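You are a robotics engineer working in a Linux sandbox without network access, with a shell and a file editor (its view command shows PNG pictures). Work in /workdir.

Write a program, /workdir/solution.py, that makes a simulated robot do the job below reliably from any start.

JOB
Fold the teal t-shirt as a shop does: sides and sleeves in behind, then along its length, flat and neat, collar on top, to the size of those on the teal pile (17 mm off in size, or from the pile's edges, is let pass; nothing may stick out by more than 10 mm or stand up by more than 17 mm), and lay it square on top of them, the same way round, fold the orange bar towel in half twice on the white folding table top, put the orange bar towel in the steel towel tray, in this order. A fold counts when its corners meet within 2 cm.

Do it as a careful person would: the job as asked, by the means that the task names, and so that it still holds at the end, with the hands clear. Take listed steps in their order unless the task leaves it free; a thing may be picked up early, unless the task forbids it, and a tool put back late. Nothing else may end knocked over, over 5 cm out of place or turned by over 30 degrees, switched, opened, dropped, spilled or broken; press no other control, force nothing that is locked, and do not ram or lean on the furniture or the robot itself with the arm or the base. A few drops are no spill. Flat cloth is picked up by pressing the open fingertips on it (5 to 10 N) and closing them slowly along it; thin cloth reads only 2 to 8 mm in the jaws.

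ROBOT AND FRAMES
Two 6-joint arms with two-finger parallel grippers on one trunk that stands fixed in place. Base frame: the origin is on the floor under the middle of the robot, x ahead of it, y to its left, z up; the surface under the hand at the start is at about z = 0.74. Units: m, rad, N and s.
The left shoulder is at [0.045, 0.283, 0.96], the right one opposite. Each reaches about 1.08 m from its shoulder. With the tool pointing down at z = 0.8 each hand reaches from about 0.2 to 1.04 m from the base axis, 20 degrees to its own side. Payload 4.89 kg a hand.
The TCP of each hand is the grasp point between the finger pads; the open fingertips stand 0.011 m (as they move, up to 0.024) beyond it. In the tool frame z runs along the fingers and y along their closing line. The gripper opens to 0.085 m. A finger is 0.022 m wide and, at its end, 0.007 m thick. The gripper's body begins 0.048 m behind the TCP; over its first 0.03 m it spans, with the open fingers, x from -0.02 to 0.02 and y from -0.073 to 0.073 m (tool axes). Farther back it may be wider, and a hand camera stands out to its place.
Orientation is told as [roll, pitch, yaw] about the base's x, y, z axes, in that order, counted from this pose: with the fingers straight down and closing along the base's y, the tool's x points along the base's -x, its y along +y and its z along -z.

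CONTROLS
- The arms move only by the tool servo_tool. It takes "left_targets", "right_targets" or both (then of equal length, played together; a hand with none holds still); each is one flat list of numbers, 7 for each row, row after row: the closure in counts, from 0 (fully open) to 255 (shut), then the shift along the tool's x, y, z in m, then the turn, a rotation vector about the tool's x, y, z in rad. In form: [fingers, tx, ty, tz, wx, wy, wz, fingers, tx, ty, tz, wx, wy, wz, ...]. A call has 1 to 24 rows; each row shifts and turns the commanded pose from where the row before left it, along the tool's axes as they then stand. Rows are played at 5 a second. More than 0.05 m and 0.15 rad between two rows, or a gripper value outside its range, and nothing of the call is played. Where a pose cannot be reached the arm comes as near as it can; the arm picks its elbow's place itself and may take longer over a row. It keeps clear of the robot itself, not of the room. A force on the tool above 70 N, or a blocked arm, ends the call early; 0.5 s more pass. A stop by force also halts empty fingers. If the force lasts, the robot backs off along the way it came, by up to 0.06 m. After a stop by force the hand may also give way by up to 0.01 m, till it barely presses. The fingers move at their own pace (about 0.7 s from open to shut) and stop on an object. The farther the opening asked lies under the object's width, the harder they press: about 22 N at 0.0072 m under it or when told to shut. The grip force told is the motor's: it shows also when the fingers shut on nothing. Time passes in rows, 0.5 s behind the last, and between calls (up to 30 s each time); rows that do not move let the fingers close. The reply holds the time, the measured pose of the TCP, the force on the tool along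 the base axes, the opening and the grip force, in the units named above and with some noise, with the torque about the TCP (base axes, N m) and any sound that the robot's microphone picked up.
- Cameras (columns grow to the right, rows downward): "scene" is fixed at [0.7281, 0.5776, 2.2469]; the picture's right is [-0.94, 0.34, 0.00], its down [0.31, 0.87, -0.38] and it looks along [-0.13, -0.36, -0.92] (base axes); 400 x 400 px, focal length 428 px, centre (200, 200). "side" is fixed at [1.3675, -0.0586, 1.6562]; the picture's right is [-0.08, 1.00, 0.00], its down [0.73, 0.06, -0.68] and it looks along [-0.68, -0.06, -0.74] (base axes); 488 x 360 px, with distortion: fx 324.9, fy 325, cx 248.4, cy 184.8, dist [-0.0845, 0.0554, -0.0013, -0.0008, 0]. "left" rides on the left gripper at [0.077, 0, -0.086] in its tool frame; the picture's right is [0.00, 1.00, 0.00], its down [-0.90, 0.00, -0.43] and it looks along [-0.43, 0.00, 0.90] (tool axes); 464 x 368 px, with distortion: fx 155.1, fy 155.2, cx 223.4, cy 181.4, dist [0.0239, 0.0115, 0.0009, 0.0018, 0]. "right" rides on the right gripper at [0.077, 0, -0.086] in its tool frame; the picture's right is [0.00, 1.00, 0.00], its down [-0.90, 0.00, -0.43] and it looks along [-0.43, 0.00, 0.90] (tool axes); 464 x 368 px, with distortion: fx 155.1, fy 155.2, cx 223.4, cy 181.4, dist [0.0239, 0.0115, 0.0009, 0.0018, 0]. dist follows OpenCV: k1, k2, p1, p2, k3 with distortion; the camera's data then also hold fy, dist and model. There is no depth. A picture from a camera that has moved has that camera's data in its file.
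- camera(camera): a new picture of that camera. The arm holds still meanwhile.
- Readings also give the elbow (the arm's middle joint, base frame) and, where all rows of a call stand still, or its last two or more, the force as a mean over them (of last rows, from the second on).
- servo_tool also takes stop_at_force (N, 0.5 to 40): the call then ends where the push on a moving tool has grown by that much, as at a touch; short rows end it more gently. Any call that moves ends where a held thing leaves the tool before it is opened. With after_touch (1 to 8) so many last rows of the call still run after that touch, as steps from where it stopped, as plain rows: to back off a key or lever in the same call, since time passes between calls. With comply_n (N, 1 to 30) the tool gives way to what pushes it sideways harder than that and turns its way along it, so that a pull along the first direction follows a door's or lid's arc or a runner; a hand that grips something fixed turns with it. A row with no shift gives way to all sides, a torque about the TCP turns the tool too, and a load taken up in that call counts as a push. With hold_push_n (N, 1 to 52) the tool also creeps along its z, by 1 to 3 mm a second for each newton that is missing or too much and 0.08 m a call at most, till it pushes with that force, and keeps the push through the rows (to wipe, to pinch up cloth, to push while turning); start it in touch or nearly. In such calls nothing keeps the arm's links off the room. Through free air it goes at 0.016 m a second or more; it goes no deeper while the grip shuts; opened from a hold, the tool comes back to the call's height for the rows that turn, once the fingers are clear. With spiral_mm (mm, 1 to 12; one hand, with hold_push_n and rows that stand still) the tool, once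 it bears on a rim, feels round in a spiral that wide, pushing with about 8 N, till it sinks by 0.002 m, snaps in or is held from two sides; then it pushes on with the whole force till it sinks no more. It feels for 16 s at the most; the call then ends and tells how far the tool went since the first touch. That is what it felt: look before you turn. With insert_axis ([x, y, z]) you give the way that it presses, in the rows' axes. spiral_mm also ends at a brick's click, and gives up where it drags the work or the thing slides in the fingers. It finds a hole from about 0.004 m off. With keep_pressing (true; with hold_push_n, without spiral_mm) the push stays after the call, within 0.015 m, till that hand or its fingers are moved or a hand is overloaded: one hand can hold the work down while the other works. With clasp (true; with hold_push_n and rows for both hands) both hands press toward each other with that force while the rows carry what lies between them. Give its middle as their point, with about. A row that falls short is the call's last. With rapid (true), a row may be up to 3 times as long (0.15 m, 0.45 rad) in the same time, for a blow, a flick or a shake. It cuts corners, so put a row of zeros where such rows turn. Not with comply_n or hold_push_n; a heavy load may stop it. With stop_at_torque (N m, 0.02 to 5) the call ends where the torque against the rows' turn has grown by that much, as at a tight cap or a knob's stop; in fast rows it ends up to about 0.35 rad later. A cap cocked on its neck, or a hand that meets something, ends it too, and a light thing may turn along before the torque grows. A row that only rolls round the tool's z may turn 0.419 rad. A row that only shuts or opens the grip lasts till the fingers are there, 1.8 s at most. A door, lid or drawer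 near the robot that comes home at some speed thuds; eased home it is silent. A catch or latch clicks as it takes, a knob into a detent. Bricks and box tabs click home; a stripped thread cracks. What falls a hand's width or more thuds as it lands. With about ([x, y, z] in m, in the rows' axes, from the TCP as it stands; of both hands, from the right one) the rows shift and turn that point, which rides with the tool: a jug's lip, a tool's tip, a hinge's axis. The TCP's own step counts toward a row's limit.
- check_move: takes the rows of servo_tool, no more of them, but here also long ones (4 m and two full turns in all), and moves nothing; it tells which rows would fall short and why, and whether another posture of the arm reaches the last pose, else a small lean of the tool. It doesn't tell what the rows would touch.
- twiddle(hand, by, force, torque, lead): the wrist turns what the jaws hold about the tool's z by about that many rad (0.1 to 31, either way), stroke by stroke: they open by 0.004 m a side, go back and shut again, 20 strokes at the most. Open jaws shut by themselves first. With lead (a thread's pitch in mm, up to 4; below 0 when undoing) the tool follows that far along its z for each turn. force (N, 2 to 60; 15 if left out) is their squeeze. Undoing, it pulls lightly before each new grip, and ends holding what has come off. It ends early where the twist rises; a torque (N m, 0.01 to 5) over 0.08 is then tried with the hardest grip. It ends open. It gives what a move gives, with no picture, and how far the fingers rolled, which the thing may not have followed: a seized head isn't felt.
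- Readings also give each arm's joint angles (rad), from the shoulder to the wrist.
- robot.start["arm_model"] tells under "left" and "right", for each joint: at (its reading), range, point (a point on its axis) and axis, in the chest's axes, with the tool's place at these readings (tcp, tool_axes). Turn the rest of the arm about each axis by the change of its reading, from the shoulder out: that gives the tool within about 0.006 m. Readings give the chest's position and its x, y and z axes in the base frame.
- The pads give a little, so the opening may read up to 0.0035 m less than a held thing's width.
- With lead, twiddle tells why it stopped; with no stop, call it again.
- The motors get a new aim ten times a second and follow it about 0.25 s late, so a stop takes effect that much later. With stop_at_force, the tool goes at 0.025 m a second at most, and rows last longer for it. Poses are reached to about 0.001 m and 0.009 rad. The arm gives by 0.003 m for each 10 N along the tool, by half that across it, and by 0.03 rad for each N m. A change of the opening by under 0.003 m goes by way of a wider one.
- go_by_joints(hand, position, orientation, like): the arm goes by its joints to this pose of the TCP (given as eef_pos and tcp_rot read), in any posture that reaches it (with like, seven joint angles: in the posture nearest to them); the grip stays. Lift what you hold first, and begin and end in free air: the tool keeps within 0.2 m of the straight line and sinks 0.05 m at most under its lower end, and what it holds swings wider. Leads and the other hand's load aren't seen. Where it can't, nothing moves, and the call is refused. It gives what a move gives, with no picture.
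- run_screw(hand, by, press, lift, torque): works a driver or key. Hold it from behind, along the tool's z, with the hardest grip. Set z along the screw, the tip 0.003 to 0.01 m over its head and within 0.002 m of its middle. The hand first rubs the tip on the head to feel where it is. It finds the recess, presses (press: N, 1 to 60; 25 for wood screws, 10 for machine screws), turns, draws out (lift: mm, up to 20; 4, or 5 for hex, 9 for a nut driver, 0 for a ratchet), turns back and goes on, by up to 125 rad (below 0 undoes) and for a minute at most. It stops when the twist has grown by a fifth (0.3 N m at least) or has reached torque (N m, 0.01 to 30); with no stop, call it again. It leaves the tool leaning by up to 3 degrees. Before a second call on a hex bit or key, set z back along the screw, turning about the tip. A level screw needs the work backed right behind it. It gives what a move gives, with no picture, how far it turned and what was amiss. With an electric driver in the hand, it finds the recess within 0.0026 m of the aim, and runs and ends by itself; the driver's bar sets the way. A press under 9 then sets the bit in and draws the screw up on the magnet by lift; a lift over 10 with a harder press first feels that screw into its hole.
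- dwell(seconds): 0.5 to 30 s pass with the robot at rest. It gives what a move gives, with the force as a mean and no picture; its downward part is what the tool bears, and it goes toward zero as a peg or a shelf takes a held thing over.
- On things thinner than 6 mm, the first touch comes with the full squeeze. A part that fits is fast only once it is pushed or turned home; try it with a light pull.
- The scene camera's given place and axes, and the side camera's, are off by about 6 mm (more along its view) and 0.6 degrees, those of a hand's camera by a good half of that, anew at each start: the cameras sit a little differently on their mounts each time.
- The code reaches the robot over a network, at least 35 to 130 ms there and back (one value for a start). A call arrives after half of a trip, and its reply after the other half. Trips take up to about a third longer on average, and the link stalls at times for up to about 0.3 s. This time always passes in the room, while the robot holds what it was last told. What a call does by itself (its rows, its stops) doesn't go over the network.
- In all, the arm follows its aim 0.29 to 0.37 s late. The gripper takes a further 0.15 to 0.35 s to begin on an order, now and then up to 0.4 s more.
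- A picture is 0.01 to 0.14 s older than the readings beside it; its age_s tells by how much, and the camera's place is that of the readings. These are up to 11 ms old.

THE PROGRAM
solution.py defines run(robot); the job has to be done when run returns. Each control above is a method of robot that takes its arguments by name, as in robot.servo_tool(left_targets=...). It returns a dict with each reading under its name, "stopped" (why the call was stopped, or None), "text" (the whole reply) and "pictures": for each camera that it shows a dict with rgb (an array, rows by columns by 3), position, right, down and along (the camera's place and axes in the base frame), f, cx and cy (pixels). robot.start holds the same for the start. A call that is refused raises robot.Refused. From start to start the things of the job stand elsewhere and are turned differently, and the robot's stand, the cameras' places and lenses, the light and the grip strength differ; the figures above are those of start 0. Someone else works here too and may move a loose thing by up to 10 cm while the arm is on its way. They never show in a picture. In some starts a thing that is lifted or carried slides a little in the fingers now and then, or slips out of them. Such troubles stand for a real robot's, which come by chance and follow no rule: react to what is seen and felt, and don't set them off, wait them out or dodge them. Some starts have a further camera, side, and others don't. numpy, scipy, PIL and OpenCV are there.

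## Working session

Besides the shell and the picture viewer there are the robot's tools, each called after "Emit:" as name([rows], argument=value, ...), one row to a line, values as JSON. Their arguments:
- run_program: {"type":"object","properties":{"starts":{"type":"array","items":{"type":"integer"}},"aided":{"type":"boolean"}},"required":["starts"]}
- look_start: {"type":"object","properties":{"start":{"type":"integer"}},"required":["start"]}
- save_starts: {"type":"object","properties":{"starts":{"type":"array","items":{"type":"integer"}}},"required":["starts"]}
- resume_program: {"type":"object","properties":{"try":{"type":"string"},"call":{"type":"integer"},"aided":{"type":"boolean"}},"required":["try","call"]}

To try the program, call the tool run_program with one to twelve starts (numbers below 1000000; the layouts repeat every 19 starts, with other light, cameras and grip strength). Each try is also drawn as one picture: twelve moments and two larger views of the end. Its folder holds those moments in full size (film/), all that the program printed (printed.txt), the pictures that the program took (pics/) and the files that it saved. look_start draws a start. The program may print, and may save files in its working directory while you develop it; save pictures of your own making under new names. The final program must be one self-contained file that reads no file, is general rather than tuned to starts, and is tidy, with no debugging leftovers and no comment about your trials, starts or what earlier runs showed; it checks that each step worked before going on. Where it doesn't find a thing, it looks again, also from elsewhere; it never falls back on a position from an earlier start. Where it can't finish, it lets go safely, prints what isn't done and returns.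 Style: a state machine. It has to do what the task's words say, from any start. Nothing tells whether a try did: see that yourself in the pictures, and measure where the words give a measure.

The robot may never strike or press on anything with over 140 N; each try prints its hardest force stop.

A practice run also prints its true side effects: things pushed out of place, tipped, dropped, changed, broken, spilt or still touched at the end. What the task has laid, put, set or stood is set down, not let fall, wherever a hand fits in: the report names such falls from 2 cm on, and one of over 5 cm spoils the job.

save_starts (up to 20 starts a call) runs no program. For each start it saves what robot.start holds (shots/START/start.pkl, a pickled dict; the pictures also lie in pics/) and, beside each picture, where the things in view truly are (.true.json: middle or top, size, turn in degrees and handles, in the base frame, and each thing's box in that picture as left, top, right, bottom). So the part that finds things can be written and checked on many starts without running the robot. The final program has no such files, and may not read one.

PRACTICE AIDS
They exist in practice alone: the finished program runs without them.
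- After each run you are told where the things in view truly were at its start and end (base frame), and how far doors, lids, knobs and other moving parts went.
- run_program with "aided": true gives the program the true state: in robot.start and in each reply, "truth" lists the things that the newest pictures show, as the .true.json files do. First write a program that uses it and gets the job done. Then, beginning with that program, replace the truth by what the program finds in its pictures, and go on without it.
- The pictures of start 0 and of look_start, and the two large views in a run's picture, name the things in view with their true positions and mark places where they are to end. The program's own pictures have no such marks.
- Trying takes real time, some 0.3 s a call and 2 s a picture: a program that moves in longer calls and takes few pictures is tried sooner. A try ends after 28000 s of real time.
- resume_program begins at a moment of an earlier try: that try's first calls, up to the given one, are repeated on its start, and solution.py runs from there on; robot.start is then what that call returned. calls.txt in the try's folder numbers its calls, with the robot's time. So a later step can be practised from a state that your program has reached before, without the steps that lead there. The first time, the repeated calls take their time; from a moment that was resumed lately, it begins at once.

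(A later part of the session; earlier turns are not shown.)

```bash
cd /workdir; cat dev/e4.py; echo ------; cat dev/e5.py; echo ------; cat dev/e6.py; echo -----; cat dev/e7.py
```

```text
import time
T0 = time.time()
LOG = open("log.txt", "w")
say = print


def print(*a):
    say(*a, file=LOG, flush=True)


def things(robot):
    T = {}
    tr = robot.start["truth"]
    for o in (tr["things"] if isinstance(tr, dict) else tr):
        k = o["name"]
        if k == "folded teal t-shirt" and o["centre"][2] < 0.76: k = "low"
        T[k] = o
    return T


def show(A, tag, hands=HANDS):
    r = A.reply
    print(tag, "t=%.1f real=%.0f" % (r["time"], time.time() - T0), r["stopped"] or "", *["| %s %s w%.1f f%.0f Fz%.1f" % (h[0], np.round(A.measured(h)[:6], 3).tolist(), 1000 * A.width(h), r[h + "_grip_force"], A.push(h)) for h in hands])


def truth(A, name):
    for o in A.reply.get("truth") or []:
        if o["name"] == name: print("   TRUTH", o["centre"], o["corners"], o["top_z"])


def survey(A, hand, centre, colour, z, height, yaws=(-np.pi / 2, np.pi / 2)):
    A.park([other(hand)])
    blobs = []
    for yaw in yaws:
        xy = centre + direction(yaw) * (0.077 - 0.13 * height)
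        A.go({hand: [A.changed(hand, UP * max(0, 0.88 - A.at[hand][2])), pose(xy, z + height - 0.11, yaw, OPEN)]})
        view = TopView(A.picture(hand), centre, 0.34, z)
        blobs.append(min(view.blobs(colour), key=lambda b: np.linalg.norm(b.centre - centre)))
    mid = np.mean([b.centre for b in blobs], axis=0)
    print("   survey", np.round(mid, 4), "bias", np.round(blobs[0].centre - mid, 4), "area", [round(b.area, 4) for b in blobs], [b.whole for b in blobs])
    truth(A, "teal t-shirt" if colour == "teal" else "orange bar towel")
    return np.vstack([b.points[::3] - b.centre + mid for b in blobs])


def close(A, hands, opening, V):
    kind = V.get("close", "steps")
    if kind == "steps": ws = [opening * (1 - i / 6) for i in range(7)]
    if kind == "steps14": ws = list(np.linspace(opening, 0.016, 5)) + [0]
    if kind == "fast": ws = [opening, opening, opening, 0]
    if kind == "timed": ws = [opening] * 2 + list(np.linspace(opening, 0, 9)) + [0] * 3
    if kind == "timed14": ws = [opening] * 2 + list(np.linspace(opening, 0.016, 6)) + [0.016] + [0] * 4
    wob = 0.0004 * kind.startswith("timed")
    A.play({h: [A.at[h]] + [A.changed(h, (wob * (i % 2), 0, 0), w) for i, w in enumerate(ws)] for h in hands}, hold_push_n=V.get("push", 7))


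def pinch(A, spots, opening, V, top=TABLE + 0.003, least=0.0024):
    plan = Plan(A.at, {h: [pose(q, 0.87, y, opening), pose(q, top + 0.02, y, opening, firm=1)] for h, (q, y) in spots.items()})
    A.follow(plan)
    hands = list(spots)
    for attempt in range(3):
        A.go({h: [A.changed(h, (top - 0.001 - A.at[h][2]) * UP)] for h in hands}, step=0.011)
        close(A, hands, opening, V)
        show(A, "pinch", hands)
        weak = [h for h in hands if A.reply[h + "_grip_force"] < 11 and A.width(h) > least]
        if weak and V.get("again"):
            if V["again"] == 1: A.play({h: [A.at[h], A.changed(h, width=0.001), A.changed(h, width=0)] for h in weak})
            if V["again"] == 2: A.play({h: [A.at[h], A.changed(h, 0.002 * UP, 0), A.changed(h, 0.002 * UP, 0), A.changed(h, 0.002 * UP, 0)] for h in weak})
            show(A, "again", weak)
        hands = [h for h in hands if A.width(h) < least]
        if not hands: return
        opening += 0.012
        A.play({h: [A.at[h], A.changed(h, 0.004 * UP), A.changed(h, 0.006 * UP, 0.015), A.changed(h, 0.025 * UP, 0.015), A.changed(h, 0.025 * UP, opening)] for h in hands})
    raise Trouble("no pinch")


def release(A, hands, width, back):
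    A.play({h: [A.at[h], A.changed(h, width=width)] for h in hands})
    goals = {}
    for h in hands:
        out = -0.035 * tool_axes(A.at[h])[:, 2] + np.append(back, 0)
        goals[h] = [A.changed(h, out), A.changed(h, out + 0.06 * UP)]
    A.go(goals, step=0.025)
    show(A, "away", hands)


def fold_under(A, pts, o, paths, opening, V, yaws=None, least=0.0024):
    A.park()
    yaws = yaws or {h: closing_yaw(o) for h in HANDS}
    best = None
    for hs in (HANDS, HANDS[::-1]):
        a = Plan(A.at, {h: [pose(q, 0.87, yaws[h], 0.03), pose(q, TABLE, yaws[h], 0.03, firm=1)] for h, q in zip(hs, pts)})
        goals = {h: [pose(q + d * o, TABLE + z, yaws[h], 0) for d, z in path] for h, q, path in zip(hs, pts, paths)}
        b = Plan(a.end(), goals, 0.033)
        score = a.cost + b.cost + 1e-3 * sum(np.linalg.norm(q - A.at[h][:2]) for h, q in zip(hs, pts))
        if best is None or score < best[0]: best = (score, dict(zip(hs, pts)), goals)
    pinch(A, {h: (q, yaws[h]) for h, q in best[1].items()}, opening, V, least=least)
    A.go(best[2], step=0.033)
    show(A, "laid")
    release(A, HANDS, 0.02, 0.01 * o)


def shirt_job(A, T, V):
    C = np.array(T["teal t-shirt"]["corners"])[:, :2]
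    pile = np.array(T["folded teal t-shirt"]["centre"][:2]); f = direction(np.radians(T["folded teal t-shirt"]["yaw"] - 90))
    ph = "left" if pile[1] > 0 else "right"; oh = other(ph)
    survey(A, ph, pile, "teal", 0.775, 0.3)
    centre = np.array(T["teal t-shirt"]["centre"][:2])
    fit = best_fit(survey(A, ph, centre, "teal", 0.742, 0.52), shirt_shape(FLAT_SIDE, FLAT_SIDE), np.arange(4) * np.pi / 2)
    print("   flat", np.round(fit.origin, 4), "true", C[2:].mean(0), "ang %.1f err %.4f %.4f" % (np.degrees(fit.angle), fit.error, fit.worst))
    sg = -np.sign(fit.across @ (pile - fit.origin))
    o = sg * fit.across
    op = V.get("op", 0.04); ridge = op / 2
    ts, Ws = {"A": ((0.092, 0.088), (0.185, 0.176)), "B": ((0.09, 0.083), (0.182, 0.168)), "C": ((0.088, 0.088), (0.178, 0.178))}[V["W"]]
    S = (0.04, 0.385)
    path = [(-0.02, 0.08), (-0.09, 0.195 - ridge), (0.06, 0.035), (0.09, 0.03)]
    fold_under(A, [fit.point(s, sg * t) for s, t in zip(S, ts)], o, [path, path], op, V)
    shape = shirt_shape(*([FOLDED_SIDE, FLAT_SIDE][::int(sg)]))
    fit = Fit(survey(A, ph, fit.point(0.22, sg * 0.04), "teal", 0.746, 0.42), shape, fit.angle)
    edge = fit.edge(1, sg * 0.0945, (0.03, 0.4)); seam = fit.edge(1, -sg * 0.1665, (0.02, 0.23))
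    print("   half", np.round(fit.origin, 4), "ang %.1f err %.4f %.4f" % (np.degrees(fit.angle), fit.error, fit.worst), "edge", np.round(edge([0.03, 0.4]), 4), "seam", np.round(seam([0.02, 0.23]), 4))
    paths = [[(-W + (W - ridge) * np.cos(t), (W - ridge) * np.sin(t)) for t in np.radians([22, 45, 68, 90])] + [(-ridge - 0.02, 0.033), (-ridge + 0.002, 0.03)] for W in Ws]
    fold_under(A, [fit.point(s, edge(s) - sg * W) for s, W in zip(S, Ws)], -o, paths, op, V)
    side = [(0, Ws[0] / 2), (0.425, Ws[1] / 2)]
    fit = Fit(survey(A, ph, fit.point(0.22, 0), "teal", 0.75, 0.3), shirt_shape(side, side), fit.angle)
    e1, e2 = (fit.edge(1, k * sg * 0.0945, (0.03, 0.4)) for k in (1, -1))
    print("   strip", np.round(fit.origin, 4), "ang %.1f err %.4f %.4f" % (np.degrees(fit.angle), fit.error, fit.worst), "e1", np.round(e1([0.03, 0.4]), 4), "e2", np.round(e2([0.03, 0.4]), 4))
    A.park()
    half = V.get("half", 0.06)
    op = V.get("op3", 0.05)
    w = fit.across * np.sign(fit.across[1])
    mid = fit.point(0.216, 0)
    yaws = {h: closing_yaw(fit.along, -SIDE[h] * np.pi / 2) for h in HANDS}
    spots = {h: mid + half * SIDE[h] * w for h in HANDS}
    turn = wrap(heading(-f) - fit.angle)
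    w2 = turning(turn) @ w
    reach = 0.1145 - V.get("short", 0.025)
    diag = unit(reach * f + half * w2 * SIDE[ph])
    top = 0.782
    endz = top + V.get("end3", 0.035)
    grips = {h: pile + reach * f + half * SIDE[h] * w2 for h in HANDS}
    for delta in np.arange(0, 0.25, 0.01):
        P = {h: pose(grips[h] - delta * diag, endz, yaws[h] + turn, 0) for h in HANDS}
        if Plan(P, {h: [P[h]] * 4 for h in HANDS}, most_lean=V.get("ml", 0.7)).shortfall() < 0.002: break
    print("   delta", delta, "turn %.1f" % np.degrees(turn))
    pinch(A, {h: (spots[h], yaws[h]) for h in HANDS}, op, V, TABLE + 0.006, 0.0045)
    A.go({h: [pose(spots[h], TABLE + 0.29, yaws[h], 0)] for h in HANDS}, step=0.033); show(A, "up")
    A.go({h: [pose(grips[h] - delta * diag - 0.225 * f, top + 0.25, yaws[h] + turn, 0)] for h in HANDS}, step=0.033); show(A, "over")
    A.picture("side")
    A.go({h: [pose(grips[h] - delta * diag - 0.02 * f, endz + 0.005, yaws[h] + turn, 0), pose(grips[h] - delta * diag, endz, yaws[h] + turn, 0)] for h in HANDS}, step=0.025, most_lean=0.75); show(A, "laid")
    if delta:
        release(A, [oh], 0.025, 0.0 * f)
        A.go({oh: [A.changed(oh, (-0.1, -0.15 * SIDE[ph], 0.03))]})
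        A.go({ph: [pose(grips[ph], endz, yaws[ph] + turn, 0)]}, step=0.015); show(A, "dragged", [ph])
        release(A, [ph], 0.025, 0.01 * f)
    else:
        release(A, HANDS, 0.025, 0.01 * f)
    survey(A, ph, pile, "teal", 0.8, 0.28)
    A.picture("side")
    if V.get("pat"):
        for a, b in ((0.095, 0.055), (0.095, -0.055)):
            q = pile + a * f + b * w2; y = closing_yaw(w2)
            A.go({ph: [pose(q, 0.87, y, 0.04), pose(q, 0.82, y, 0.04)]})
            A.go({ph: [pose(q, 0.789, y, 0.04)]}, step=0.01); show(A, "pat", [ph])
            A.go({ph: [pose(q, 0.87, y, 0.04)]}, step=0.03)
        A.go({ph: [pose(pile + (0.04, 0), 0.97, 0, OPEN)]}); A.picture(ph); truth(A, "teal t-shirt")
    A.park()


def box_of(points, length, width, angles):
    fit = best_fit(points, box_shape(length, width), angles)
    ends = [fit.edge(0, k * length / 2, (-0.4 * width, 0.4 * width)) for k in (1, -1)]
    sides = [fit.edge(1, k * width / 2, (-0.4 * length, 0.4 * length)) for k in (1, -1)]
    print("   box", np.round(fit.origin, 4), "ang %.1f err %.4f %.4f" % (np.degrees(fit.angle), fit.error, fit.worst), "size %.4f %.4f" % (ends[0](0) - ends[1](0), sides[0](0) - sides[1](0)))
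    return fit


def towel_job(A, T, V):
    tray = np.array(T["towel tray"]["top"][:2]); ta = np.radians(T["towel tray"]["yaw"])
    ph = "left" if tray[1] > 0 else "right"; oh = other(ph)
    A.park()
    A.go({ph: [pose(tray + (0.04, 0), 0.95, 0, OPEN)]}); A.picture(ph)
    fit = box_of(survey(A, oh, np.array(T["orange bar towel"]["centre"][:2]), "orange", 0.741, 0.38), 0.336, 0.258, [0])
    sg = SIDE[ph]
    shift = np.array([np.clip(0.66 - fit.origin[0], -0.08, 0.08), -0.08 * sg - fit.origin[1]])
    q = fit.origin + unit(shift) * 0.105; y = closing_yaw(leftward(shift))
    A.go({oh: [pose(q, 0.87, y, OPEN), pose(q, TABLE + 0.01, y, OPEN)]})
    A.go({oh: [A.changed(oh, -0.017 * UP)]}, step=0.011)
    A.play({oh: [A.at[oh]] * 6}, hold_push_n=4); show(A, "pressed", [oh])
    A.go({oh: [A.changed(oh, np.append(shift, 0))]}, step=0.025, hold_push_n=4); show(A, "slid", [oh])
    A.go({oh: [A.changed(oh, 0.1 * UP)]})
    fit = box_of(survey(A, oh, fit.origin + shift, "orange", 0.741, 0.38), 0.336, 0.258, [fit.angle])
    o = sg * fit.across
    op = V.get("top", 0.05); end = V.get("tend", 0.03)
    path = [(0, 0.08), (-0.06, 0.145), (0.06, 0.04), (0.09, end)]
    fold_under(A, [fit.point(k * 0.13, 0) for k in (-1, 1)], o, [path, path], op, V, least=0.0012)
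    fit = box_of(survey(A, oh, fit.origin + 0.035 * o, "orange", 0.744, 0.28), 0.336, 0.129, [fit.angle])
    o = fit.along
    path = [(0, 0.1), (-0.07, 0.185), (0.08, 0.04), (0.11, end)]
    if V.get("one"):
        A.park()
        y = closing_yaw(o, -sg * np.pi / 2)
        pinch(A, {ph: (fit.origin, y)}, op, V)
        A.go({ph: [pose(fit.origin + d * o, TABLE + z, y, 0) for d, z in path]}, step=0.033); show(A, "laid")
        release(A, [ph], 0.02, 0.01 * o)
    else:
        fold_under(A, [fit.point(0, k * 0.045) for k in (-1, 1)], o, [path, path], op, V, {h: closing_yaw(o, -SIDE[h] * np.pi / 2) for h in HANDS})
    fit = box_of(survey(A, ph, fit.origin + 0.035 * o, "orange", 0.747, 0.25), 0.168, 0.129, [fit.angle])
    q = fit.point(0.084 - V.get("inset", 0.025), 0)
    y = closing_yaw(fit.across if V.get("cross") else fit.along, 0 if V.get("cross") else -sg * np.pi / 2)
    pinch(A, {ph: (q, y)}, V.get("cop", 0.045), V, TABLE + 0.005, 0.004)
    turn = wrap(ta - fit.angle, np.pi)
    if abs(y + turn) > 2.3: turn -= np.pi * np.sign(turn)
    d = direction(fit.angle + turn)
    A.go({ph: [pose(q - 0.07 * o, TABLE + 0.1, y, 0), pose(q - 0.13 * o, TABLE + 0.21, y, 0)]}, step=0.033); show(A, "up", [ph])
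    A.picture("side")
    A.go({ph: [pose(tray - 0.085 * d, TABLE + 0.21, y + turn, 0)]}, step=0.033)
    A.go({ph: [pose(tray - 0.085 * d, TABLE + 0.17, y + turn, 0), pose(tray + 0.035 * d, TABLE + 0.04, y + turn, 0), pose(tray + 0.055 * d, TABLE + 0.03, y + turn, 0)]}, step=0.025); show(A, "laid", [ph])
    release(A, [ph], 0.025, 0.0 * d)
    survey(A, ph, tray, "orange", 0.75, 0.25)
    A.park()


def run(robot):
    A = Arms(robot)
    T = things(robot)
    V = VARIANTS[robot.start["left_eef_pos"][0]]
    print(V)
    for job in (shirt_job, towel_job):
        try:
            job(A, T, V)
        except Trouble as e:
            show(A, "TROUBLE %s" % e)
            say("TROUBLE", job.__name__, e)
            A.picture("side")
            A.go({h: [A.changed(h, width=0.03), A.changed(h, 0.05 * UP, 0.03)] for h in HANDS})
            A.park()
            A.picture("side")
------


import time
T0 = time.time()
LOG = open("log.txt", "w")
say = print


def print(*a):
    say(*a, file=LOG, flush=True)


def things(robot):
    T = {}
    tr = robot.start["truth"]
    for o in (tr["things"] if isinstance(tr, dict) else tr):
        k = o["name"]
        if k == "folded teal t-shirt" and o["centre"][2] < 0.76: k = "low"
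        T[k] = o
    return T


def show(A, tag, hands=HANDS):
    r = A.reply
    print(tag, "t=%.1f real=%.0f" % (r["time"], time.time() - T0), r["stopped"] or "", *["| %s %s w%.1f f%.0f Fz%.1f" % (h[0], np.round(A.measured(h)[:6], 3).tolist(), 1000 * A.width(h), r[h + "_grip_force"], A.push(h)) for h in hands])


def truth(A, name):
    for o in A.reply.get("truth") or []:
        if o["name"] == name: print("   TRUTH", o["centre"], o["corners"], o["top_z"])


def survey(A, hand, centre, colour, z, height, yaws=(-np.pi / 2, np.pi / 2)):
    A.park([other(hand)])
    blobs = []
    for yaw in yaws:
        xy = centre + direction(yaw) * (0.077 - 0.13 * height)
        A.go({hand: [A.changed(hand, UP * max(0, 0.88 - A.at[hand][2])), pose(xy, z + height - 0.11, yaw, OPEN)]})
        view = TopView(A.picture(hand), centre, 0.34, z)
        blobs.append(min(view.blobs(colour), key=lambda b: np.linalg.norm(b.centre - centre)))
    mid = np.mean([b.centre for b in blobs], axis=0)
    print("   survey", np.round(mid, 4), "bias", np.round(blobs[0].centre - mid, 4), "area", [round(b.area, 4) for b in blobs], [b.whole for b in blobs])
    truth(A, "teal t-shirt" if colour == "teal" else "orange bar towel")
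    return np.vstack([b.points[::3] - b.centre + mid for b in blobs])


def close(A, hands, opening, V):
    kind = V.get("close", "steps")
    if kind == "steps": ws = [opening * (1 - i / 6) for i in range(7)]
    if kind == "steps14": ws = list(np.linspace(opening, 0.016, 5)) + [0]
    if kind == "fast": ws = [opening, opening, opening, 0]
    if kind == "timed": ws = [opening] * 2 + list(np.linspace(opening, 0, 9)) + [0] * 3
    if kind == "timed14": ws = [opening] * 2 + list(np.linspace(opening, 0.016, 6)) + [0.016] + [0] * 4
< truncated lines 294-548 >
...h)] for h in hands})
    goals = {}
    for h in hands:
        out = -0.035 * tool_axes(A.at[h])[:, 2] + np.append(back, 0)
        goals[h] = [A.changed(h, out), A.changed(h, out + 0.06 * UP)]
    A.go(goals, step=0.025)
    show(A, "away", hands)


def fold_under(A, pts, o, paths, opening, V, yaws=None, least=0.0024):
    A.park()
    yaws = yaws or {h: closing_yaw(o) for h in HANDS}
    best = None
    for hs in (HANDS, HANDS[::-1]):
        a = Plan(A.at, {h: [pose(q, 0.87, yaws[h], 0.03), pose(q, TABLE, yaws[h], 0.03, firm=1)] for h, q in zip(hs, pts)})
        goals = {h: [pose(q + d * o, TABLE + z, yaws[h], 0) for d, z in path] for h, q, path in zip(hs, pts, paths)}
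        b = Plan(a.end(), goals, 0.033)
        score = a.cost + b.cost + 1e-3 * sum(np.linalg.norm(q - A.at[h][:2]) for h, q in zip(hs, pts))
        if best is None or score < best[0]: best = (score, dict(zip(hs, pts)), goals)
    pinch(A, {h: (q, yaws[h]) for h, q in best[1].items()}, opening, V, least=least)
    A.go(best[2], step=0.033)
    show(A, "laid")
    release(A, HANDS, 0.02, 0.01 * o)


def box_of(points, length, width, angles):
    fit = best_fit(points, box_shape(length, width), angles)
    ends = [fit.edge(0, k * length / 2, (-0.4 * width, 0.4 * width)) for k in (1, -1)]
    sides = [fit.edge(1, k * width / 2, (-0.4 * length, 0.4 * length)) for k in (1, -1)]
    print("   box", np.round(fit.origin, 4), "ang %.1f err %.4f %.4f" % (np.degrees(fit.angle), fit.error, fit.worst), "size %.4f %.4f" % (ends[0](0) - ends[1](0), sides[0](0) - sides[1](0)))
    return fit



def gather(A, h, q, yaw, opening, push=7, slow=True, out=None, rise=0.0, tilt=0.0, anchor=0.0, top=TABLE + 0.003):
    """out: unit vector toward the outer finger; rise: how much lower it is kept; anchor: 1 keeps the inner finger still, -1 the outer"""
    out = np.zeros(2) if out is None else out
    lean = lambda w: out * (tilt + min(rise / max(w, 0.001), 0.14))
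    A.go({h: [pose(q, max(min(A.at[h][2], 0.87), top + 0.04), yaw, opening, lean(opening)), pose(q, top + 0.02, yaw, opening, lean(opening), firm=1)]})
    A.go({h: [A.changed(h, (top - 0.001 + tilt * opening / 2 - A.at[h][2]) * UP)]}, step=0.011)
    ws = [opening] * 2 + (list(np.arange(opening, 0.0095, -0.0034 if opening < 0.06 else -0.0042)) if slow else [opening]) + [0] * 4
    rows = [A.at[h]]
    for i, w in enumerate(ws):
        r = A.changed(h, np.append(-anchor * out * (opening - max(w, 0.01)) / 2 + (0.0004 * (i % 2), 0), 0), w)
        r[LEAN] += lean(max(w, 0.01)) - lean(opening)
        rows.append(r)
    A.play({h: rows}, hold_push_n=push)
    show(A, "pinch", [h])


def trial(A, h, tag, q, yaw, opening, **kw):
    print("TRIAL", tag, opening, {k: v for k, v in kw.items() if k != "out"})
    gather(A, h, q, yaw, opening, **kw)
    down = A.at[h].copy()
    A.go({h: [A.changed(h, 0.04 * UP)]}, step=0.014); show(A, "up", [h])
    A.picture(h)
    down[2] += 0.0015
    back = down.copy(); back[WIDTH] = opening; back[:2] = q; back[2] -= 0.002
    A.go({h: [down, down]}, step=0.02)
    A.play({h: list(np.linspace(down, back, 5)) + [back]})
    A.go({h: [A.changed(h, 0.04 * UP)]})


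MID = [dict(opening=0.05, push=7, slow=False), dict(opening=0.05, push=7), dict(opening=0.05, push=14), dict(opening=0.05, push=3),
       dict(opening=0.08, push=7), dict(opening=0.05, push=22)]
EDGE = [dict(), dict(rise=0.002), dict(rise=0.002, anchor=1), dict(tilt=0.09, anchor=1, push=12)]


def edge_spot(edge, out, a, b):
    return edge + out * (b - a) / 2, a + b


def towel_job(A, T, V):
    tray = np.array(T["towel tray"]["top"][:2]); ta = np.radians(T["towel tray"]["yaw"])
    ph = "left" if tray[1] > 0 else "right"; oh = other(ph); sg = SIDE[ph]
    centre = np.array(T["teal t-shirt"]["centre"][:2])
    A.park([oh])
    pinch(A, {ph: (centre, 0)}, 0.045, dict(close="fast"))
    dump = np.array([0.85 if tray[0] < 0.7 else 0.48, 0.42 * sg])
    A.go({ph: [pose(centre, 1.08, 0, 0), pose(dump, 1.08, 0, 0), pose(dump, 0.86, 0, 0)]})
    release(A, [ph], 0.04, np.zeros(2))
    A.park([ph])
    C = np.array(T["orange bar towel"]["corners"])[:, :2]; origin = C.mean(0)
    shift = np.array([np.clip(V.get("x", 0.63) - origin[0], -0.15, 0.15), -0.08 * sg - origin[1]])
    q = origin + unit(shift) * 0.105; y = closing_yaw(leftward(shift))
    A.go({oh: [pose(q, 0.87, y, OPEN), pose(q, TABLE + 0.01, y, OPEN)]})
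    A.go({oh: [A.changed(oh, -0.017 * UP)]}, step=0.011)
    A.play({oh: [A.at[oh]] * 6}, hold_push_n=4)
    A.go({oh: [A.changed(oh, np.append(shift, 0))]}, step=0.025, hold_push_n=4); show(A, "slid", [oh])
    A.go({oh: [A.changed(oh, 0.1 * UP)]})
    fit = box_of(survey(A, oh, origin + shift, "orange", 0.741, 0.38), 0.336, 0.258, [0])
    o = sg * fit.across
    pts = [fit.point(k * V.get("span", 0.13), 0) for k in (-1, 1)]
    path = [(0, 0.08), (-0.06, 0.145), (0.06, 0.04), (0.09, 0.03)]
    fold_under(A, pts, o, [path, path], V.get("top", 0.045), dict(close="timed14"), least=0.0012)
    fit = box_of(survey(A, ph, fit.origin + 0.035 * o, "orange", 0.744, 0.28), 0.336, 0.129, [fit.angle])
    o = sg * fit.across
    A.park()
    e = -fit.along
    yaws = {h: closing_yaw(e, -SIDE[h] * np.pi / 2) for h in HANDS}
    spots = {ph: fit.origin + o * (0.0645 - V["ia"]), oh: fit.origin - o * (0.0645 - V.get("ib", 0.02))}
    wa, wb = V["wa"], V["wb"]; top = TABLE + 0.003
    A.go({h: [pose(spots[h], 0.87, yaws[h], w), pose(spots[h], top + 0.02, yaws[h], w, firm=1)] for h, w in ((ph, wa), (oh, wb))})
    A.go({ph: [A.changed(ph, (top - A.at[ph][2]) * UP)]}, step=0.011)
    close(A, [ph], wa, dict(close="timed14", push=5)); show(A, "pinchA", [ph])
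    L = V["L"]
    if L: A.go({ph: [A.changed(ph, L * UP)]}, step=0.011)
    A.picture(oh)
    A.go({oh: [A.changed(oh, (TABLE + V["hb"] - A.at[oh][2]) * UP)]}, step=0.011)
    if V["hb"] < 0.004: close(A, [oh], wb, dict(close="timed14", push=3))
    else: A.play({oh: [A.at[oh], A.changed(oh, width=0)]})
    show(A, "pinchB", [oh])
    if A.width(oh) < 0.001:
        A.play({oh: [A.at[oh], A.changed(oh, 0.01 * UP, 0.04), A.changed(oh, 0.01 * UP, 0.04)]})
        A.go({oh: [A.changed(oh, (top - A.at[oh][2]) * UP)]}, step=0.011)
        close(A, [oh], 0.04, dict(close="timed14", push=4)); show(A, "pinchB2", [oh])
    A.go({h: [pose(spots[h], TABLE + 0.06, yaws[h], 0)] for h in HANDS}, step=0.02); show(A, "up")
    A.picture(oh)
    end = V["endlean"]
    path = [(0, 0.1, 0), (-0.07, 0.185, 0), (0.08, 0.04, end), (0.11, 0.03 - 0.02 * end, end)]
    A.go({h: [pose(spots[h] + d * e, TABLE + z, yaws[h], 0, k * e) for d, z, k in path] for h in HANDS}, step=0.033); show(A, "laid")
    release(A, HANDS, 0.025, 0.01 * e)
    fit = box_of(survey(A, ph, fit.origin + 0.05 * e, "orange", 0.747, 0.25), 0.168, 0.129, [heading(e)])
    e = fit.along
    y = closing_yaw(e, heading(o))
    q, w = edge_spot(fit.origin + e * 0.084, e, V["ca"], 0.012)
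    if V["c"] is None:
        A.go({ph: [pose(q, 0.87, y, w), pose(q, TABLE + 0.03, y, w)]})
        A.go({ph: [pose(q, TABLE + 0.003, y, w, 0.08 * e)]}, step=0.011)
        A.play({ph: [A.at[ph], A.changed(ph, 0.002 * UP, 0)]}); show(A, "pinch", [ph])
    else:
        gather(A, ph, q, y, w, out=e, top=TABLE + 0.005, **V["c"])
    q = A.at[ph][:2]
    A.go({ph: [pose(q, TABLE + 0.045, y, 0)]}, step=0.02); A.picture(ph)
    A.go({ph: [pose(q - 0.02 * e, TABLE + 0.08, y, 0), pose(q - 0.06 * e, TABLE + 0.19, y, 0)]}, step=0.03); show(A, "up", [ph])
    A.picture(ph); A.picture("side")
    turn = wrap(ta - fit.angle, np.pi)
    if abs(y + turn) > 2.3: turn -= np.pi * np.sign(turn)
    d = direction(fit.angle + turn); y += turn
    A.go({ph: [pose(tray - 0.14 * d, TABLE + 0.19, y, 0)]}, step=0.033)
    lean = d * V.get("traylean", 0)
    A.go({ph: [pose(tray - 0.14 * d, TABLE + 0.145, y, 0), pose(tray - 0.08 * d, TABLE + 0.135, y, 0), pose(tray + 0.03 * d, TABLE + 0.04, y, 0, lean), pose(tray + 0.055 * d, TABLE + 0.025, y, 0, lean)]}, step=0.025); show(A, "laid", [ph])
    A.picture(ph)
    release(A, [ph], 0.035, 0.0 * d)
    survey(A, ph, tray, "orange", 0.75, 0.25)
    A.park()


def run(robot):
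    A = Arms(robot)
    T = things(robot)
    V = VARIANTS[robot.start["left_eef_pos"][0]]
    print(V)
    try:
        towel_job(A, T, V)
    except Trouble as e:
        show(A, "TROUBLE %s" % e)
        say("TROUBLE", e)
        A.go({h: [A.changed(h, width=0.03), A.changed(h, 0.05 * UP, 0.03)] for h in HANDS})
        A.park()
-----


import time
T0 = time.time()
LOG = open("log.txt", "w")
say = print


def print(*a):
    say(*a, file=LOG, flush=True)


def things(robot):
    T = {}
    tr = robot.start["truth"]
    for o in (tr["things"] if isinstance(tr, dict) else tr):
        k = o["name"]
        if k == "folded teal t-shirt" and o["centre"][2] < 0.76: k = "low"
        T[k] = o
    return T


def show(A, tag, hands=HANDS):
    r = A.reply
    print(tag, "t=%.1f real=%.0f" % (r["time"], time.time() - T0), r["stopped"] or "", *["| %s %s w%.1f f%.0f Fz%.1f" % (h[0], np.round(A.measured(h)[:6], 3).tolist(), 1000 * A.width(h), r[h + "_grip_force"], A.push(h)) for h in hands])


def truth(A, name):
    for o in A.reply.get("truth") or []:
        if o["name"] == name: print("   TRUTH", o["centre"], o["corners"], o["top_z"])


def survey(A, hand, centre, colour, z, height, yaws=(-np.pi / 2, np.pi / 2)):
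    A.park([other(hand)])
    blobs = []
    for yaw in yaws:
        xy = centre + direction(yaw) * (0.077 - 0.13 * height)
        A.go({hand: [A.changed(hand, UP * max(0, 0.88 - A.at[hand][2])), pose(xy, z + height - 0.11, yaw, OPEN)]})
        view = TopView(A.picture(hand), centre, 0.34, z)
        blobs.append(min(view.blobs(colour), key=lambda b: np.linalg.norm(b.centre - centre)))
    mid = np.mean([b.centre for b in blobs], axis=0)
    print("   survey", np.round(mid, 4), "bias", np.round(blobs[0].centre - mid, 4), "area", [round(b.area, 4) for b in blobs], [b.whole for b in blobs])
    truth(A, "teal t-shirt" if colour == "teal" else "orange bar towel")
    return np.vstack([b.points[::3] - b.centre + mid for b in blobs])


def close(A, hands, opening, V):
    kind = V.get("close", "steps")
    if kind == "steps": ws = [opening * (1 - i / 6) for i in range(7)]
    if kind == "steps14": ws = list(np.linspace(opening, 0.016, 5)) + [0]
    if kind == "fast": ws = [opening, opening, opening, 0]
    if kind == "timed": ws = [opening] * 2 + list(np.linspace(opening, 0, 9)) + [0] * 3
    if kind == "timed14": ws = [opening] * 2 + list(np.linspace(opening, 0.016, 6)) + [0.016] + [0] * 4
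    wob = 0.0004 * kind.startswith("timed")
    A.play({h: [A.at[h]] + [A.changed(h, (wob * (i % 2), 0, 0), w) for i, w in enumerate(ws)] for h in hands}, hold_push_n=V.get("push", 7))


def pinch(A, spots, opening, V, top=TABLE + 0.003, least=0.0024):
    plan = Plan(A.at, {h: [pose(q, 0.87, y, opening), pose(q, top + 0.02, y, opening, firm=1)] for h, (q, y) in spots.items()})
    A.follow(plan)
    hands = list(spots)
    for attempt in range(3):
        A.go({h: [A.changed(h, (top - 0.001 - A.at[h][2]) * UP)] for h in hands}, step=0.011)
        close(A, hands, opening, V)
        show(A, "pinch", hands)
        weak = [h for h in hands if A.reply[h + "_grip_force"] < 11 and A.width(h) > least]
        if weak and V.get("again"):
            if V["again"] == 1: A.play({h: [A.at[h], A.changed(h, width=0.001), A.changed(h, width=0)] for h in weak})
            if V["again"] == 2: A.play({h: [A.at[h], A.changed(h, 0.002 * UP, 0), A.changed(h, 0.002 * UP, 0), A.changed(h, 0.002 * UP, 0)] for h in weak})
            show(A, "again", weak)
        hands = [h for h in hands if A.width(h) < least]
        if not hands: return
        opening += 0.012
        A.play({h: [A.at[h], A.changed(h, 0.004 * UP), A.changed(h, 0.006 * UP, 0.015), A.changed(h, 0.025 * UP, 0.015), A.changed(h, 0.025 * UP, opening)] for h in hands})
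    raise Trouble("no pinch")


def release(A, hands, width, back):
    A.play({h: [A.at[h], A.changed(h, width=width)] for h in hands})
    goals = {}
    for h in hands:
        out = -0.035 * tool_axes(A.at[h])[:, 2] + np.append(back, 0)
        goals[h] = [A.changed(h, out), A.changed(h, out + 0.06 * UP)]
    A.go(goals, step=0.025)
    show(A, "away", hands)


def fold_under(A, pts, o, paths, opening, V, yaws=None, least=0.0024):
    A.park()
    yaws = yaws or {h: closing_yaw(o) for h in HANDS}
    best = None
    for hs in (HANDS, HANDS[::-1]):
        a = Plan(A.at, {h: [pose(q, 0.87, yaws[h], 0.03), pose(q, TABLE, yaws[h], 0.03, firm=1)] for h, q in zip(hs, pts)})
        goals = {h: [pose(q + d * o, TABLE + z, yaws[h], 0) for d, z in path] for h, q, path in zip(hs, pts, paths)}
        b = Plan(a.end(), goals, 0.033)
        score = a.cost + b.cost + 1e-3 * sum(np.linalg.norm(q - A.at[h][:2]) for h, q in zip(hs, pts))
        if best is None or score < best[0]: best = (score, dict(zip(hs, pts)), goals)
    pinch(A, {h: (q, yaws[h]) for h, q in best[1].items()}, opening, V, least=least)
    A.go(best[2], step=0.033)
    show(A, "laid")
    release(A, HANDS, 0.02, 0.01 * o)



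def looks(A, hand, centre, z, height):
    for yaw in (-SIDE[hand] * np.pi / 2, SIDE[hand] * np.pi / 2):
        xy = centre + direction(yaw) * (0.077 - 0.13 * height)
        A.go({hand: [pose(xy, z + height - 0.11, yaw, OPEN)]})
        A.picture(hand)


def run(robot):
    import json
    A = Arms(robot)
    T = things(robot)
    for y in (0.45, 0.15):
        A.go({h: [pose((0.65, y * SIDE[h]), 1.18, -SIDE[h] * np.pi / 2, OPEN)] for h in HANDS})
        for h in HANDS:
            A.picture(h)
            for o in A.reply["truth"]:
                if not (o["name"] == "folded teal t-shirt" and o["centre"][2] < 0.76): T[o["name"]] = o
                else: T["low"] = o
    json.dump(T, open("truth.json", "w"))
    tray = np.array(T["towel tray"]["top"][:2]); ph = "left" if tray[1] > 0 else "right"; oh = other(ph)
    A.park([oh])
    looks(A, ph, np.array(T["folded teal t-shirt"]["centre"][:2]), 0.78, 0.28)
    looks(A, ph, tray, 0.76, 0.28)
    C = np.array(T["orange bar towel"]["centre"][:2])
    for i, d in enumerate([(-0.11, 0.06), (0.0, 0.07), (0.09, 0.06)]):
        q = C + np.array(d) * (1, SIDE[ph])
        pinch(A, {oh: (q, 0)}, 0.045, dict(close=["timed14", "fast"][i % 2], push=6), least=0)
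        for k in range(3):
            if A.reply[oh + "_grip_force"] > 17 and A.width(oh) < 0.006: break
            w = A.width(oh) + [0.004, 0.006, 0.008][i]
            A.play({oh: [A.at[oh], A.changed(oh, (0, 0, 0.001 * (k == 0)), w), A.changed(oh, (0, 0, 0.001 * (k == 0)), 0)]})
            show(A, "again", [oh])
        A.play({oh: [A.at[oh], A.changed(oh, 0.01 * UP), A.changed(oh, 0.02 * UP)]}); show(A, "up", [oh])
        A.play({oh: [A.at[oh], A.changed(oh, -0.01 * UP), A.changed(oh, -0.02 * UP)]})
        A.play({oh: [A.at[oh], A.changed(oh, width=0.045), A.changed(oh, 0.04 * UP, 0.045)]})
```

```bash
cd /workdir; ls runs | tail -14; for s in 190 191 192 193 194 195 196 197 198 199 200 201; do echo == $s; cut -c1-150 runs/009_start$s/log.txt; done; ls runs/009_start190 runs/009_start190/pics
```

```text
008_start8
008_start9
009_start190
009_start191
009_start192
009_start193
009_start194
009_start195
009_start196
009_start197
009_start198
009_start199
009_start200
009_start201
== 190
pinch t=41.6 real=65  | r [0.663, -0.329, 0.741, 0.002, -0.008, -0.0] w2.5 f6 Fz7.1
again t=43.1 real=70  | r [0.663, -0.329, 0.741, 0.002, 0.002, 0.0] w1.7 f32 Fz4.2
up t=44.3 real=73  | r [0.663, -0.33, 0.76, -0.0, 0.003, -0.0] w1.7 f32 Fz-0.3
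pinch t=57.1 real=105  | r [0.773, -0.32, 0.741, 0.002, -0.002, 0.005] w3.6 f4 Fz6.4
again t=58.7 real=111  | r [0.773, -0.32, 0.742, -0.0, -0.003, 0.007] w2.2 f32 Fz3.9
up t=59.8 real=116  | r [0.772, -0.319, 0.76, -0.0, -0.002, 0.005] w2.2 f32 Fz0.8
pinch t=75.3 real=166  | r [0.863, -0.329, 0.742, -0.0, -0.003, 0.002] w4.1 f4 Fz6.4
again t=76.9 real=170  | r [0.863, -0.328, 0.742, -0.0, -0.005, 0.002] w2.2 f32 Fz3.5
up t=78.0 real=173  | r [0.862, -0.328, 0.759, -0.0, -0.003, 0.002] w2.2 f32 Fz0.2
== 191
pinch t=36.5 real=50  | l [0.509, 0.354, 0.742, 0.001, 0.0, -0.003] w1.9 f22 Fz1.4
up t=37.7 real=54  | l [0.508, 0.355, 0.76, 0.001, 0.0, -0.003] w1.9 f21 Fz0.6
pinch t=52.3 real=108  | l [0.619, 0.346, 0.741, 0.002, -0.005, 0.002] w2.6 f5 Fz5.5
again t=54.1 real=116  | l [0.619, 0.346, 0.741, 0.002, 0.002, -0.003] w1.8 f22 Fz3.4
up t=55.3 real=120  | l [0.618, 0.346, 0.76, 0.002, 0.004, -0.002] w1.8 f21 Fz-0.3
pinch t=71.2 real=156  | l [0.707, 0.355, 0.742, -0.0, -0.005, -0.0] w2.6 f4 Fz7.4
again t=72.8 real=161  | l [0.706, 0.355, 0.742, -0.0, -0.0, -0.004] w2.6 f21 Fz4.0
up t=74.0 real=164  | l [0.706, 0.356, 0.76, 0.002, 0.002, -0.004] w2.6 f21 Fz0.3
== 192
pinch t=41.0 real=75  | r [0.675, -0.453, 0.741, 0.0, -0.003, -0.002] w3.3 f4 Fz6.2
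again t=42.7 real=81  | r [0.674, -0.453, 0.741, 0.0, -0.005, -0.002] w1.9 f30 Fz3.5
up t=43.8 real=84  | r [0.674, -0.454, 0.76, 0.0, -0.003, -0.002] w1.9 f30 Fz0.4
pinch t=53.0 real=102  | r [0.785, -0.443, 0.742, 0.002, -0.005, -0.007] w1.8 f31 Fz6.6
up t=54.1 real=105  | r [0.784, -0.443, 0.758, 0.002, -0.002, -0.005] w1.8 f30 Fz-0.7
pinch t=67.7 real=133  | r [0.877, -0.452, 0.742, 0.001, -0.009, 0.003] w2.0 f30 Fz6.3
up t=68.8 real=137  | r [0.875, -0.451, 0.757, -0.0, -0.0, -0.002] w2.0 f30 Fz0.5
== 193
pinch t=42.1 real=67  | r [0.646, -0.393, 0.741, -0.003, -0.004, 0.0] w5.3 f2 Fz7.1
again t=43.7 real=73  | r [0.645, -0.393, 0.741, -0.004, 0.0, 0.002] w2.0 f20 Fz4.1
up t=44.9 real=76  | r [0.644, -0.392, 0.759, -0.004, 0.002, -0.0] w2.0 f20 Fz0.0
pinch t=57.8 real=109  | r [0.756, -0.383, 0.741, -0.004, -0.005, 0.0] w3.9 f5 Fz6.4
again t=59.4 real=116  | r [0.756, -0.383, 0.742, -0.004, 0.002, -0.0] w2.4 f20 Fz4.9
up t=60.6 real=121  | r [0.755, -0.383, 0.76, -0.004, 0.003, -0.002] w1.8 f20 Fz-0.7
pinch t=77.5 real=171  | r [0.846, -0.392, 0.742, -0.005, -0.005, 0.002] w1.9 f20 Fz6.0
up t=78.7 real=175  | r [0.845, -0.393, 0.759, -0.004, -0.002, 0.002] w1.9 f20 Fz1.2
== 194
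pinch t=41.2 real=66  | r [0.58, -0.298, 0.742, -0.004, -0.005, 0.0] w2.5 f5 Fz4.9
again t=42.8 real=73  | r [0.579, -0.298, 0.742, -0.003, -0.007, 0.0] w2.0 f41 Fz2.3
up t=43.9 real=76  | r [0.578, -0.298, 0.76, -0.004, -0.005, 0.0] w2.0 f41 Fz-0.7
pinch t=56.9 real=116  | r [0.689, -0.288, 0.742, -0.002, -0.004, 0.004] w2.6 f10 Fz6.4
again t=58.6 real=122  | r [0.688, -0.288, 0.741, -0.002, -0.004, 0.004] w2.3 f41 Fz2.2
up t=59.8 real=125  | r [0.687, -0.288, 0.76, -0.002, -0.002, 0.004] w2.3 f41 Fz0.6
pinch t=71.7 real=151  | r [0.778, -0.298, 0.742, -0.003, -0.005, -0.004] w2.1 f41 Fz5.6
up t=72.8 real=156  | r [0.777, -0.298, 0.759, -0.004, 0.0, 0.003] w2.1 f41 Fz0.8
== 195
pinch t=35.8 real=56  | l [0.485, 0.341, 0.741, -0.0, -0.002, 0.005] w2.3 f23 Fz9.7
up t=36.8 real=60  | l [0.484, 0.34, 0.76, -0.0, -0.0, 0.005] w2.3 f23 Fz0.4
pinch t=49.4 real=102  | l [0.595, 0.331, 0.741, -0.002, -0.007, 0.0] w2.4 f7 Fz5.7
again t=50.9 real=108  | l [0.595, 0.331, 0.741, -0.002, -0.002, -0.005] w2.1 f23 Fz2.5
up t=51.9 real=111  | l [0.595, 0.331, 0.76, -0.002, 0.003, 0.002] w2.1 f23 Fz0.1
pinch t=66.9 real=147  | l [0.684, 0.34, 0.742, -0.002, -0.005, 0.0] w2.3 f5 Fz4.9
again t=68.4 real=152  | l [0.683, 0.34, 0.741, -0.002, -0.005, 0.0] w1.8 f23 Fz5.3
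up t=69.4 real=155  | l [0.684, 0.339, 0.76, -0.002, -0.005, 0.0] w1.8 f23 Fz0.6
== 196
pinch t=40.9 real=80  | r [0.651, -0.317, 0.742, -0.002, -0.0, -0.004] w4.6 f3 Fz4.5
again t=42.6 real=85  | r [0.65, -0.317, 0.741, -0.002, -0.002, -0.004] w2.1 f23 Fz3.0
up t=43.7 real=88  | r [0.65, -0.317, 0.76, -0.002, -0.0, -0.004] w2.1 f23 Fz-0.6
pinch t=56.6 real=116  | r [0.761, -0.308, 0.742, -0.002, -0.002, 0.002] w2.7 f4 Fz6.3
again t=58.1 real=120  | r [0.761, -0.308, 0.742, -0.002, -0.003, 0.002] w1.8 f23 Fz3.8
up t=59.2 real=122  | r [0.76, -0.308, 0.759, -0.002, 0.0, 0.002] w1.8 f23 Fz0.2
pinch t=71.6 real=147  | r [0.85, -0.319, 0.742, -0.001, -0.005, -0.003] w2.4 f19 Fz5.5
up t=72.8 real=151  | r [0.849, -0.319, 0.758, -0.002, -0.002, -0.002] w2.4 f18 Fz-0.1
== 197
pinch t=36.4 real=53  | l [0.523, 0.342, 0.742, 0.002, -0.007, -0.002] w1.8 f23 Fz5.5
up t=37.5 real=57  | l [0.522, 0.341, 0.759, 0.002, -0.004, -0.002] w1.8 f23 Fz-0.2
pinch t=47.1 real=84  | l [0.632, 0.332, 0.741, 0.002, -0.0, -0.0] w2.8 f23 Fz7.2
up t=48.2 real=89  | l [0.632, 0.332, 0.758, 0.002, 0.002, 0.0] w2.1 f23 Fz0.2
pinch t=64.0 real=133  | l [0.721, 0.342, 0.741, 0.0, -0.007, -0.002] w3.0 f3 Fz5.7
again t=65.5 real=137  | l [0.72, 0.342, 0.741, 0.0, -0.007, -0.002] w2.1 f23 Fz3.0
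up t=66.5 real=140  | l [0.719, 0.342, 0.76, 0.0, 0.004, 0.003] w2.1 f23 Fz-1.1
== 198
pinch t=34.8 real=49  | r [0.569, -0.397, 0.741, -0.002, -0.0, -0.0] w2.1 f38 Fz8.1
up t=35.9 real=53  | r [0.568, -0.396, 0.758, -0.002, -0.0, -0.0] w2.1 f39 Fz0.1
pinch t=48.9 real=85  | r [0.678, -0.388, 0.742, -0.002, -0.003, 0.002] w2.5 f8 Fz6.4
again t=50.4 real=91  | r [0.678, -0.388, 0.742, -0.002, -0.002, 0.002] w2.1 f39 Fz2.7
up t=51.5 real=94  | r [0.678, -0.388, 0.761, -0.002, -0.002, 0.002] w2.1 f38 Fz0.0
pinch t=61.3 real=122  | r [0.767, -0.398, 0.741, -0.002, 0.002, 0.003] w2.3 f39 Fz6.3
up t=63.2 real=130  | r [0.766, -0.397, 0.759, -0.002, 0.003, 0.002] w2.3 f39 Fz-0.1
== 199
pinch t=36.5 real=50  | r [0.637, -0.268, 0.742, -0.004, -0.002, 0.0] w2.1 f40 Fz6.4
up t=37.5 real=54  | r [0.635, -0.268, 0.76, -0.004, -0.002, -0.002] w2.1 f40 Fz-1.2
pinch t=46.5 real=74  | r [0.746, -0.259, 0.741, -0.002, 0.002, -0.003] w2.1 f40 Fz6.4
up t=47.6 real=77  | r [0.745, -0.259, 0.758, -0.002, 0.002, -0.003] w2.1 f40 Fz-0.1
pinch t=63.4 real=128  | r [0.836, -0.269, 0.742, -0.001, -0.002, 0.0] w2.5 f16 Fz5.2
again t=64.9 real=135  | r [0.835, -0.269, 0.742, -0.003, -0.003, 0.0] w2.5 f40 Fz5.1
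up t=66.0 real=140  | r [0.835, -0.269, 0.76, -0.003, -0.002, 0.0] w2.5 f40 Fz-0.7
== 200
pinch t=37.7 real=68  | l [0.526, 0.351, 0.742, 0.0, -0.004, -0.004] w1.9 f24 Fz1.0
up t=38.9 real=73  | l [0.527, 0.35, 0.759, 0.0, -0.002, -0.004] w1.9 f24 Fz0.3
pinch t=51.6 real=103  | l [0.637, 0.34, 0.741, -0.0, -0.003, 0.001] w3.2 f4 Fz4.7
again t=53.2 real=108  | l [0.636, 0.34, 0.741, -0.0, -0.003, 0.001] w2.3 f26 Fz3.3
up t=54.4 real=111  | l [0.636, 0.341, 0.76, -0.0, -0.003, 0.001] w2.3 f26 Fz0.0
pinch t=70.4 real=142  | l [0.727, 0.351, 0.741, -0.0, -0.005, -0.0] w3.2 f4 Fz6.3
again t=72.0 real=146  | l [0.727, 0.351, 0.741, -0.0, -0.005, -0.0] w2.3 f26 Fz4.5
up t=73.2 real=148  | l [0.727, 0.351, 0.759, -0.0, -0.005, -0.0] w2.3 f25 Fz-0.1
== 201
pinch t=41.5 real=76  | r [0.649, -0.432, 0.741, -0.0, -0.007, 0.002] w3.7 f3 Fz4.1
again t=43.1 real=81  | r [0.649, -0.432, 0.741, -0.0, -0.007, 0.002] w2.0 f20 Fz2.5
up t=44.3 real=84  | r [0.65, -0.433, 0.76, -0.0, 0.004, -0.0] w2.0 f20 Fz-0.1
pinch t=57.0 real=112  | r [0.76, -0.421, 0.742, 0.002, -0.005, -0.003] w2.5 f2 Fz5.9
again t=58.4 real=117  | r [0.759, -0.422, 0.741, 0.002, 0.002, 0.0] w1.8 f20 Fz4.5
up t=59.5 real=120  | r [0.759, -0.421, 0.759, 0.002, 0.003, 0.0] w1.8 f19 Fz0.8
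pinch t=74.8 real=152  | r [0.85, -0.432, 0.741, 0.001, -0.0, 0.005] w5.9 f4 Fz6.9
again t=76.4 real=156  | r [0.85, -0.432, 0.742, 0.001, 0.001, 0.0] w1.8 f20 Fz3.9
up t=77.6 real=158  | r [0.85, -0.432, 0.759, 0.001, 0.001, -0.002] w1.8 f20 Fz-0.4
runs/009_start190:
calls.txt
film
film.png
log.txt
pics
printed.txt
solution.py
truth.json

runs/009_start190/pics:
000_left.json
000_left.png
000_right.json
000_right.png
000_scene.json
000_scene.png
000_side.json
000_side.png
002_left.json
002_left.png
003_right.json
003_right.png
006_left.json
006_left.png
007_right.json
007_right.png
011_left.json
011_left.png
014_left.json
014_left.png
017_left.json
017_left.png
020_left.json
020_left.png
```

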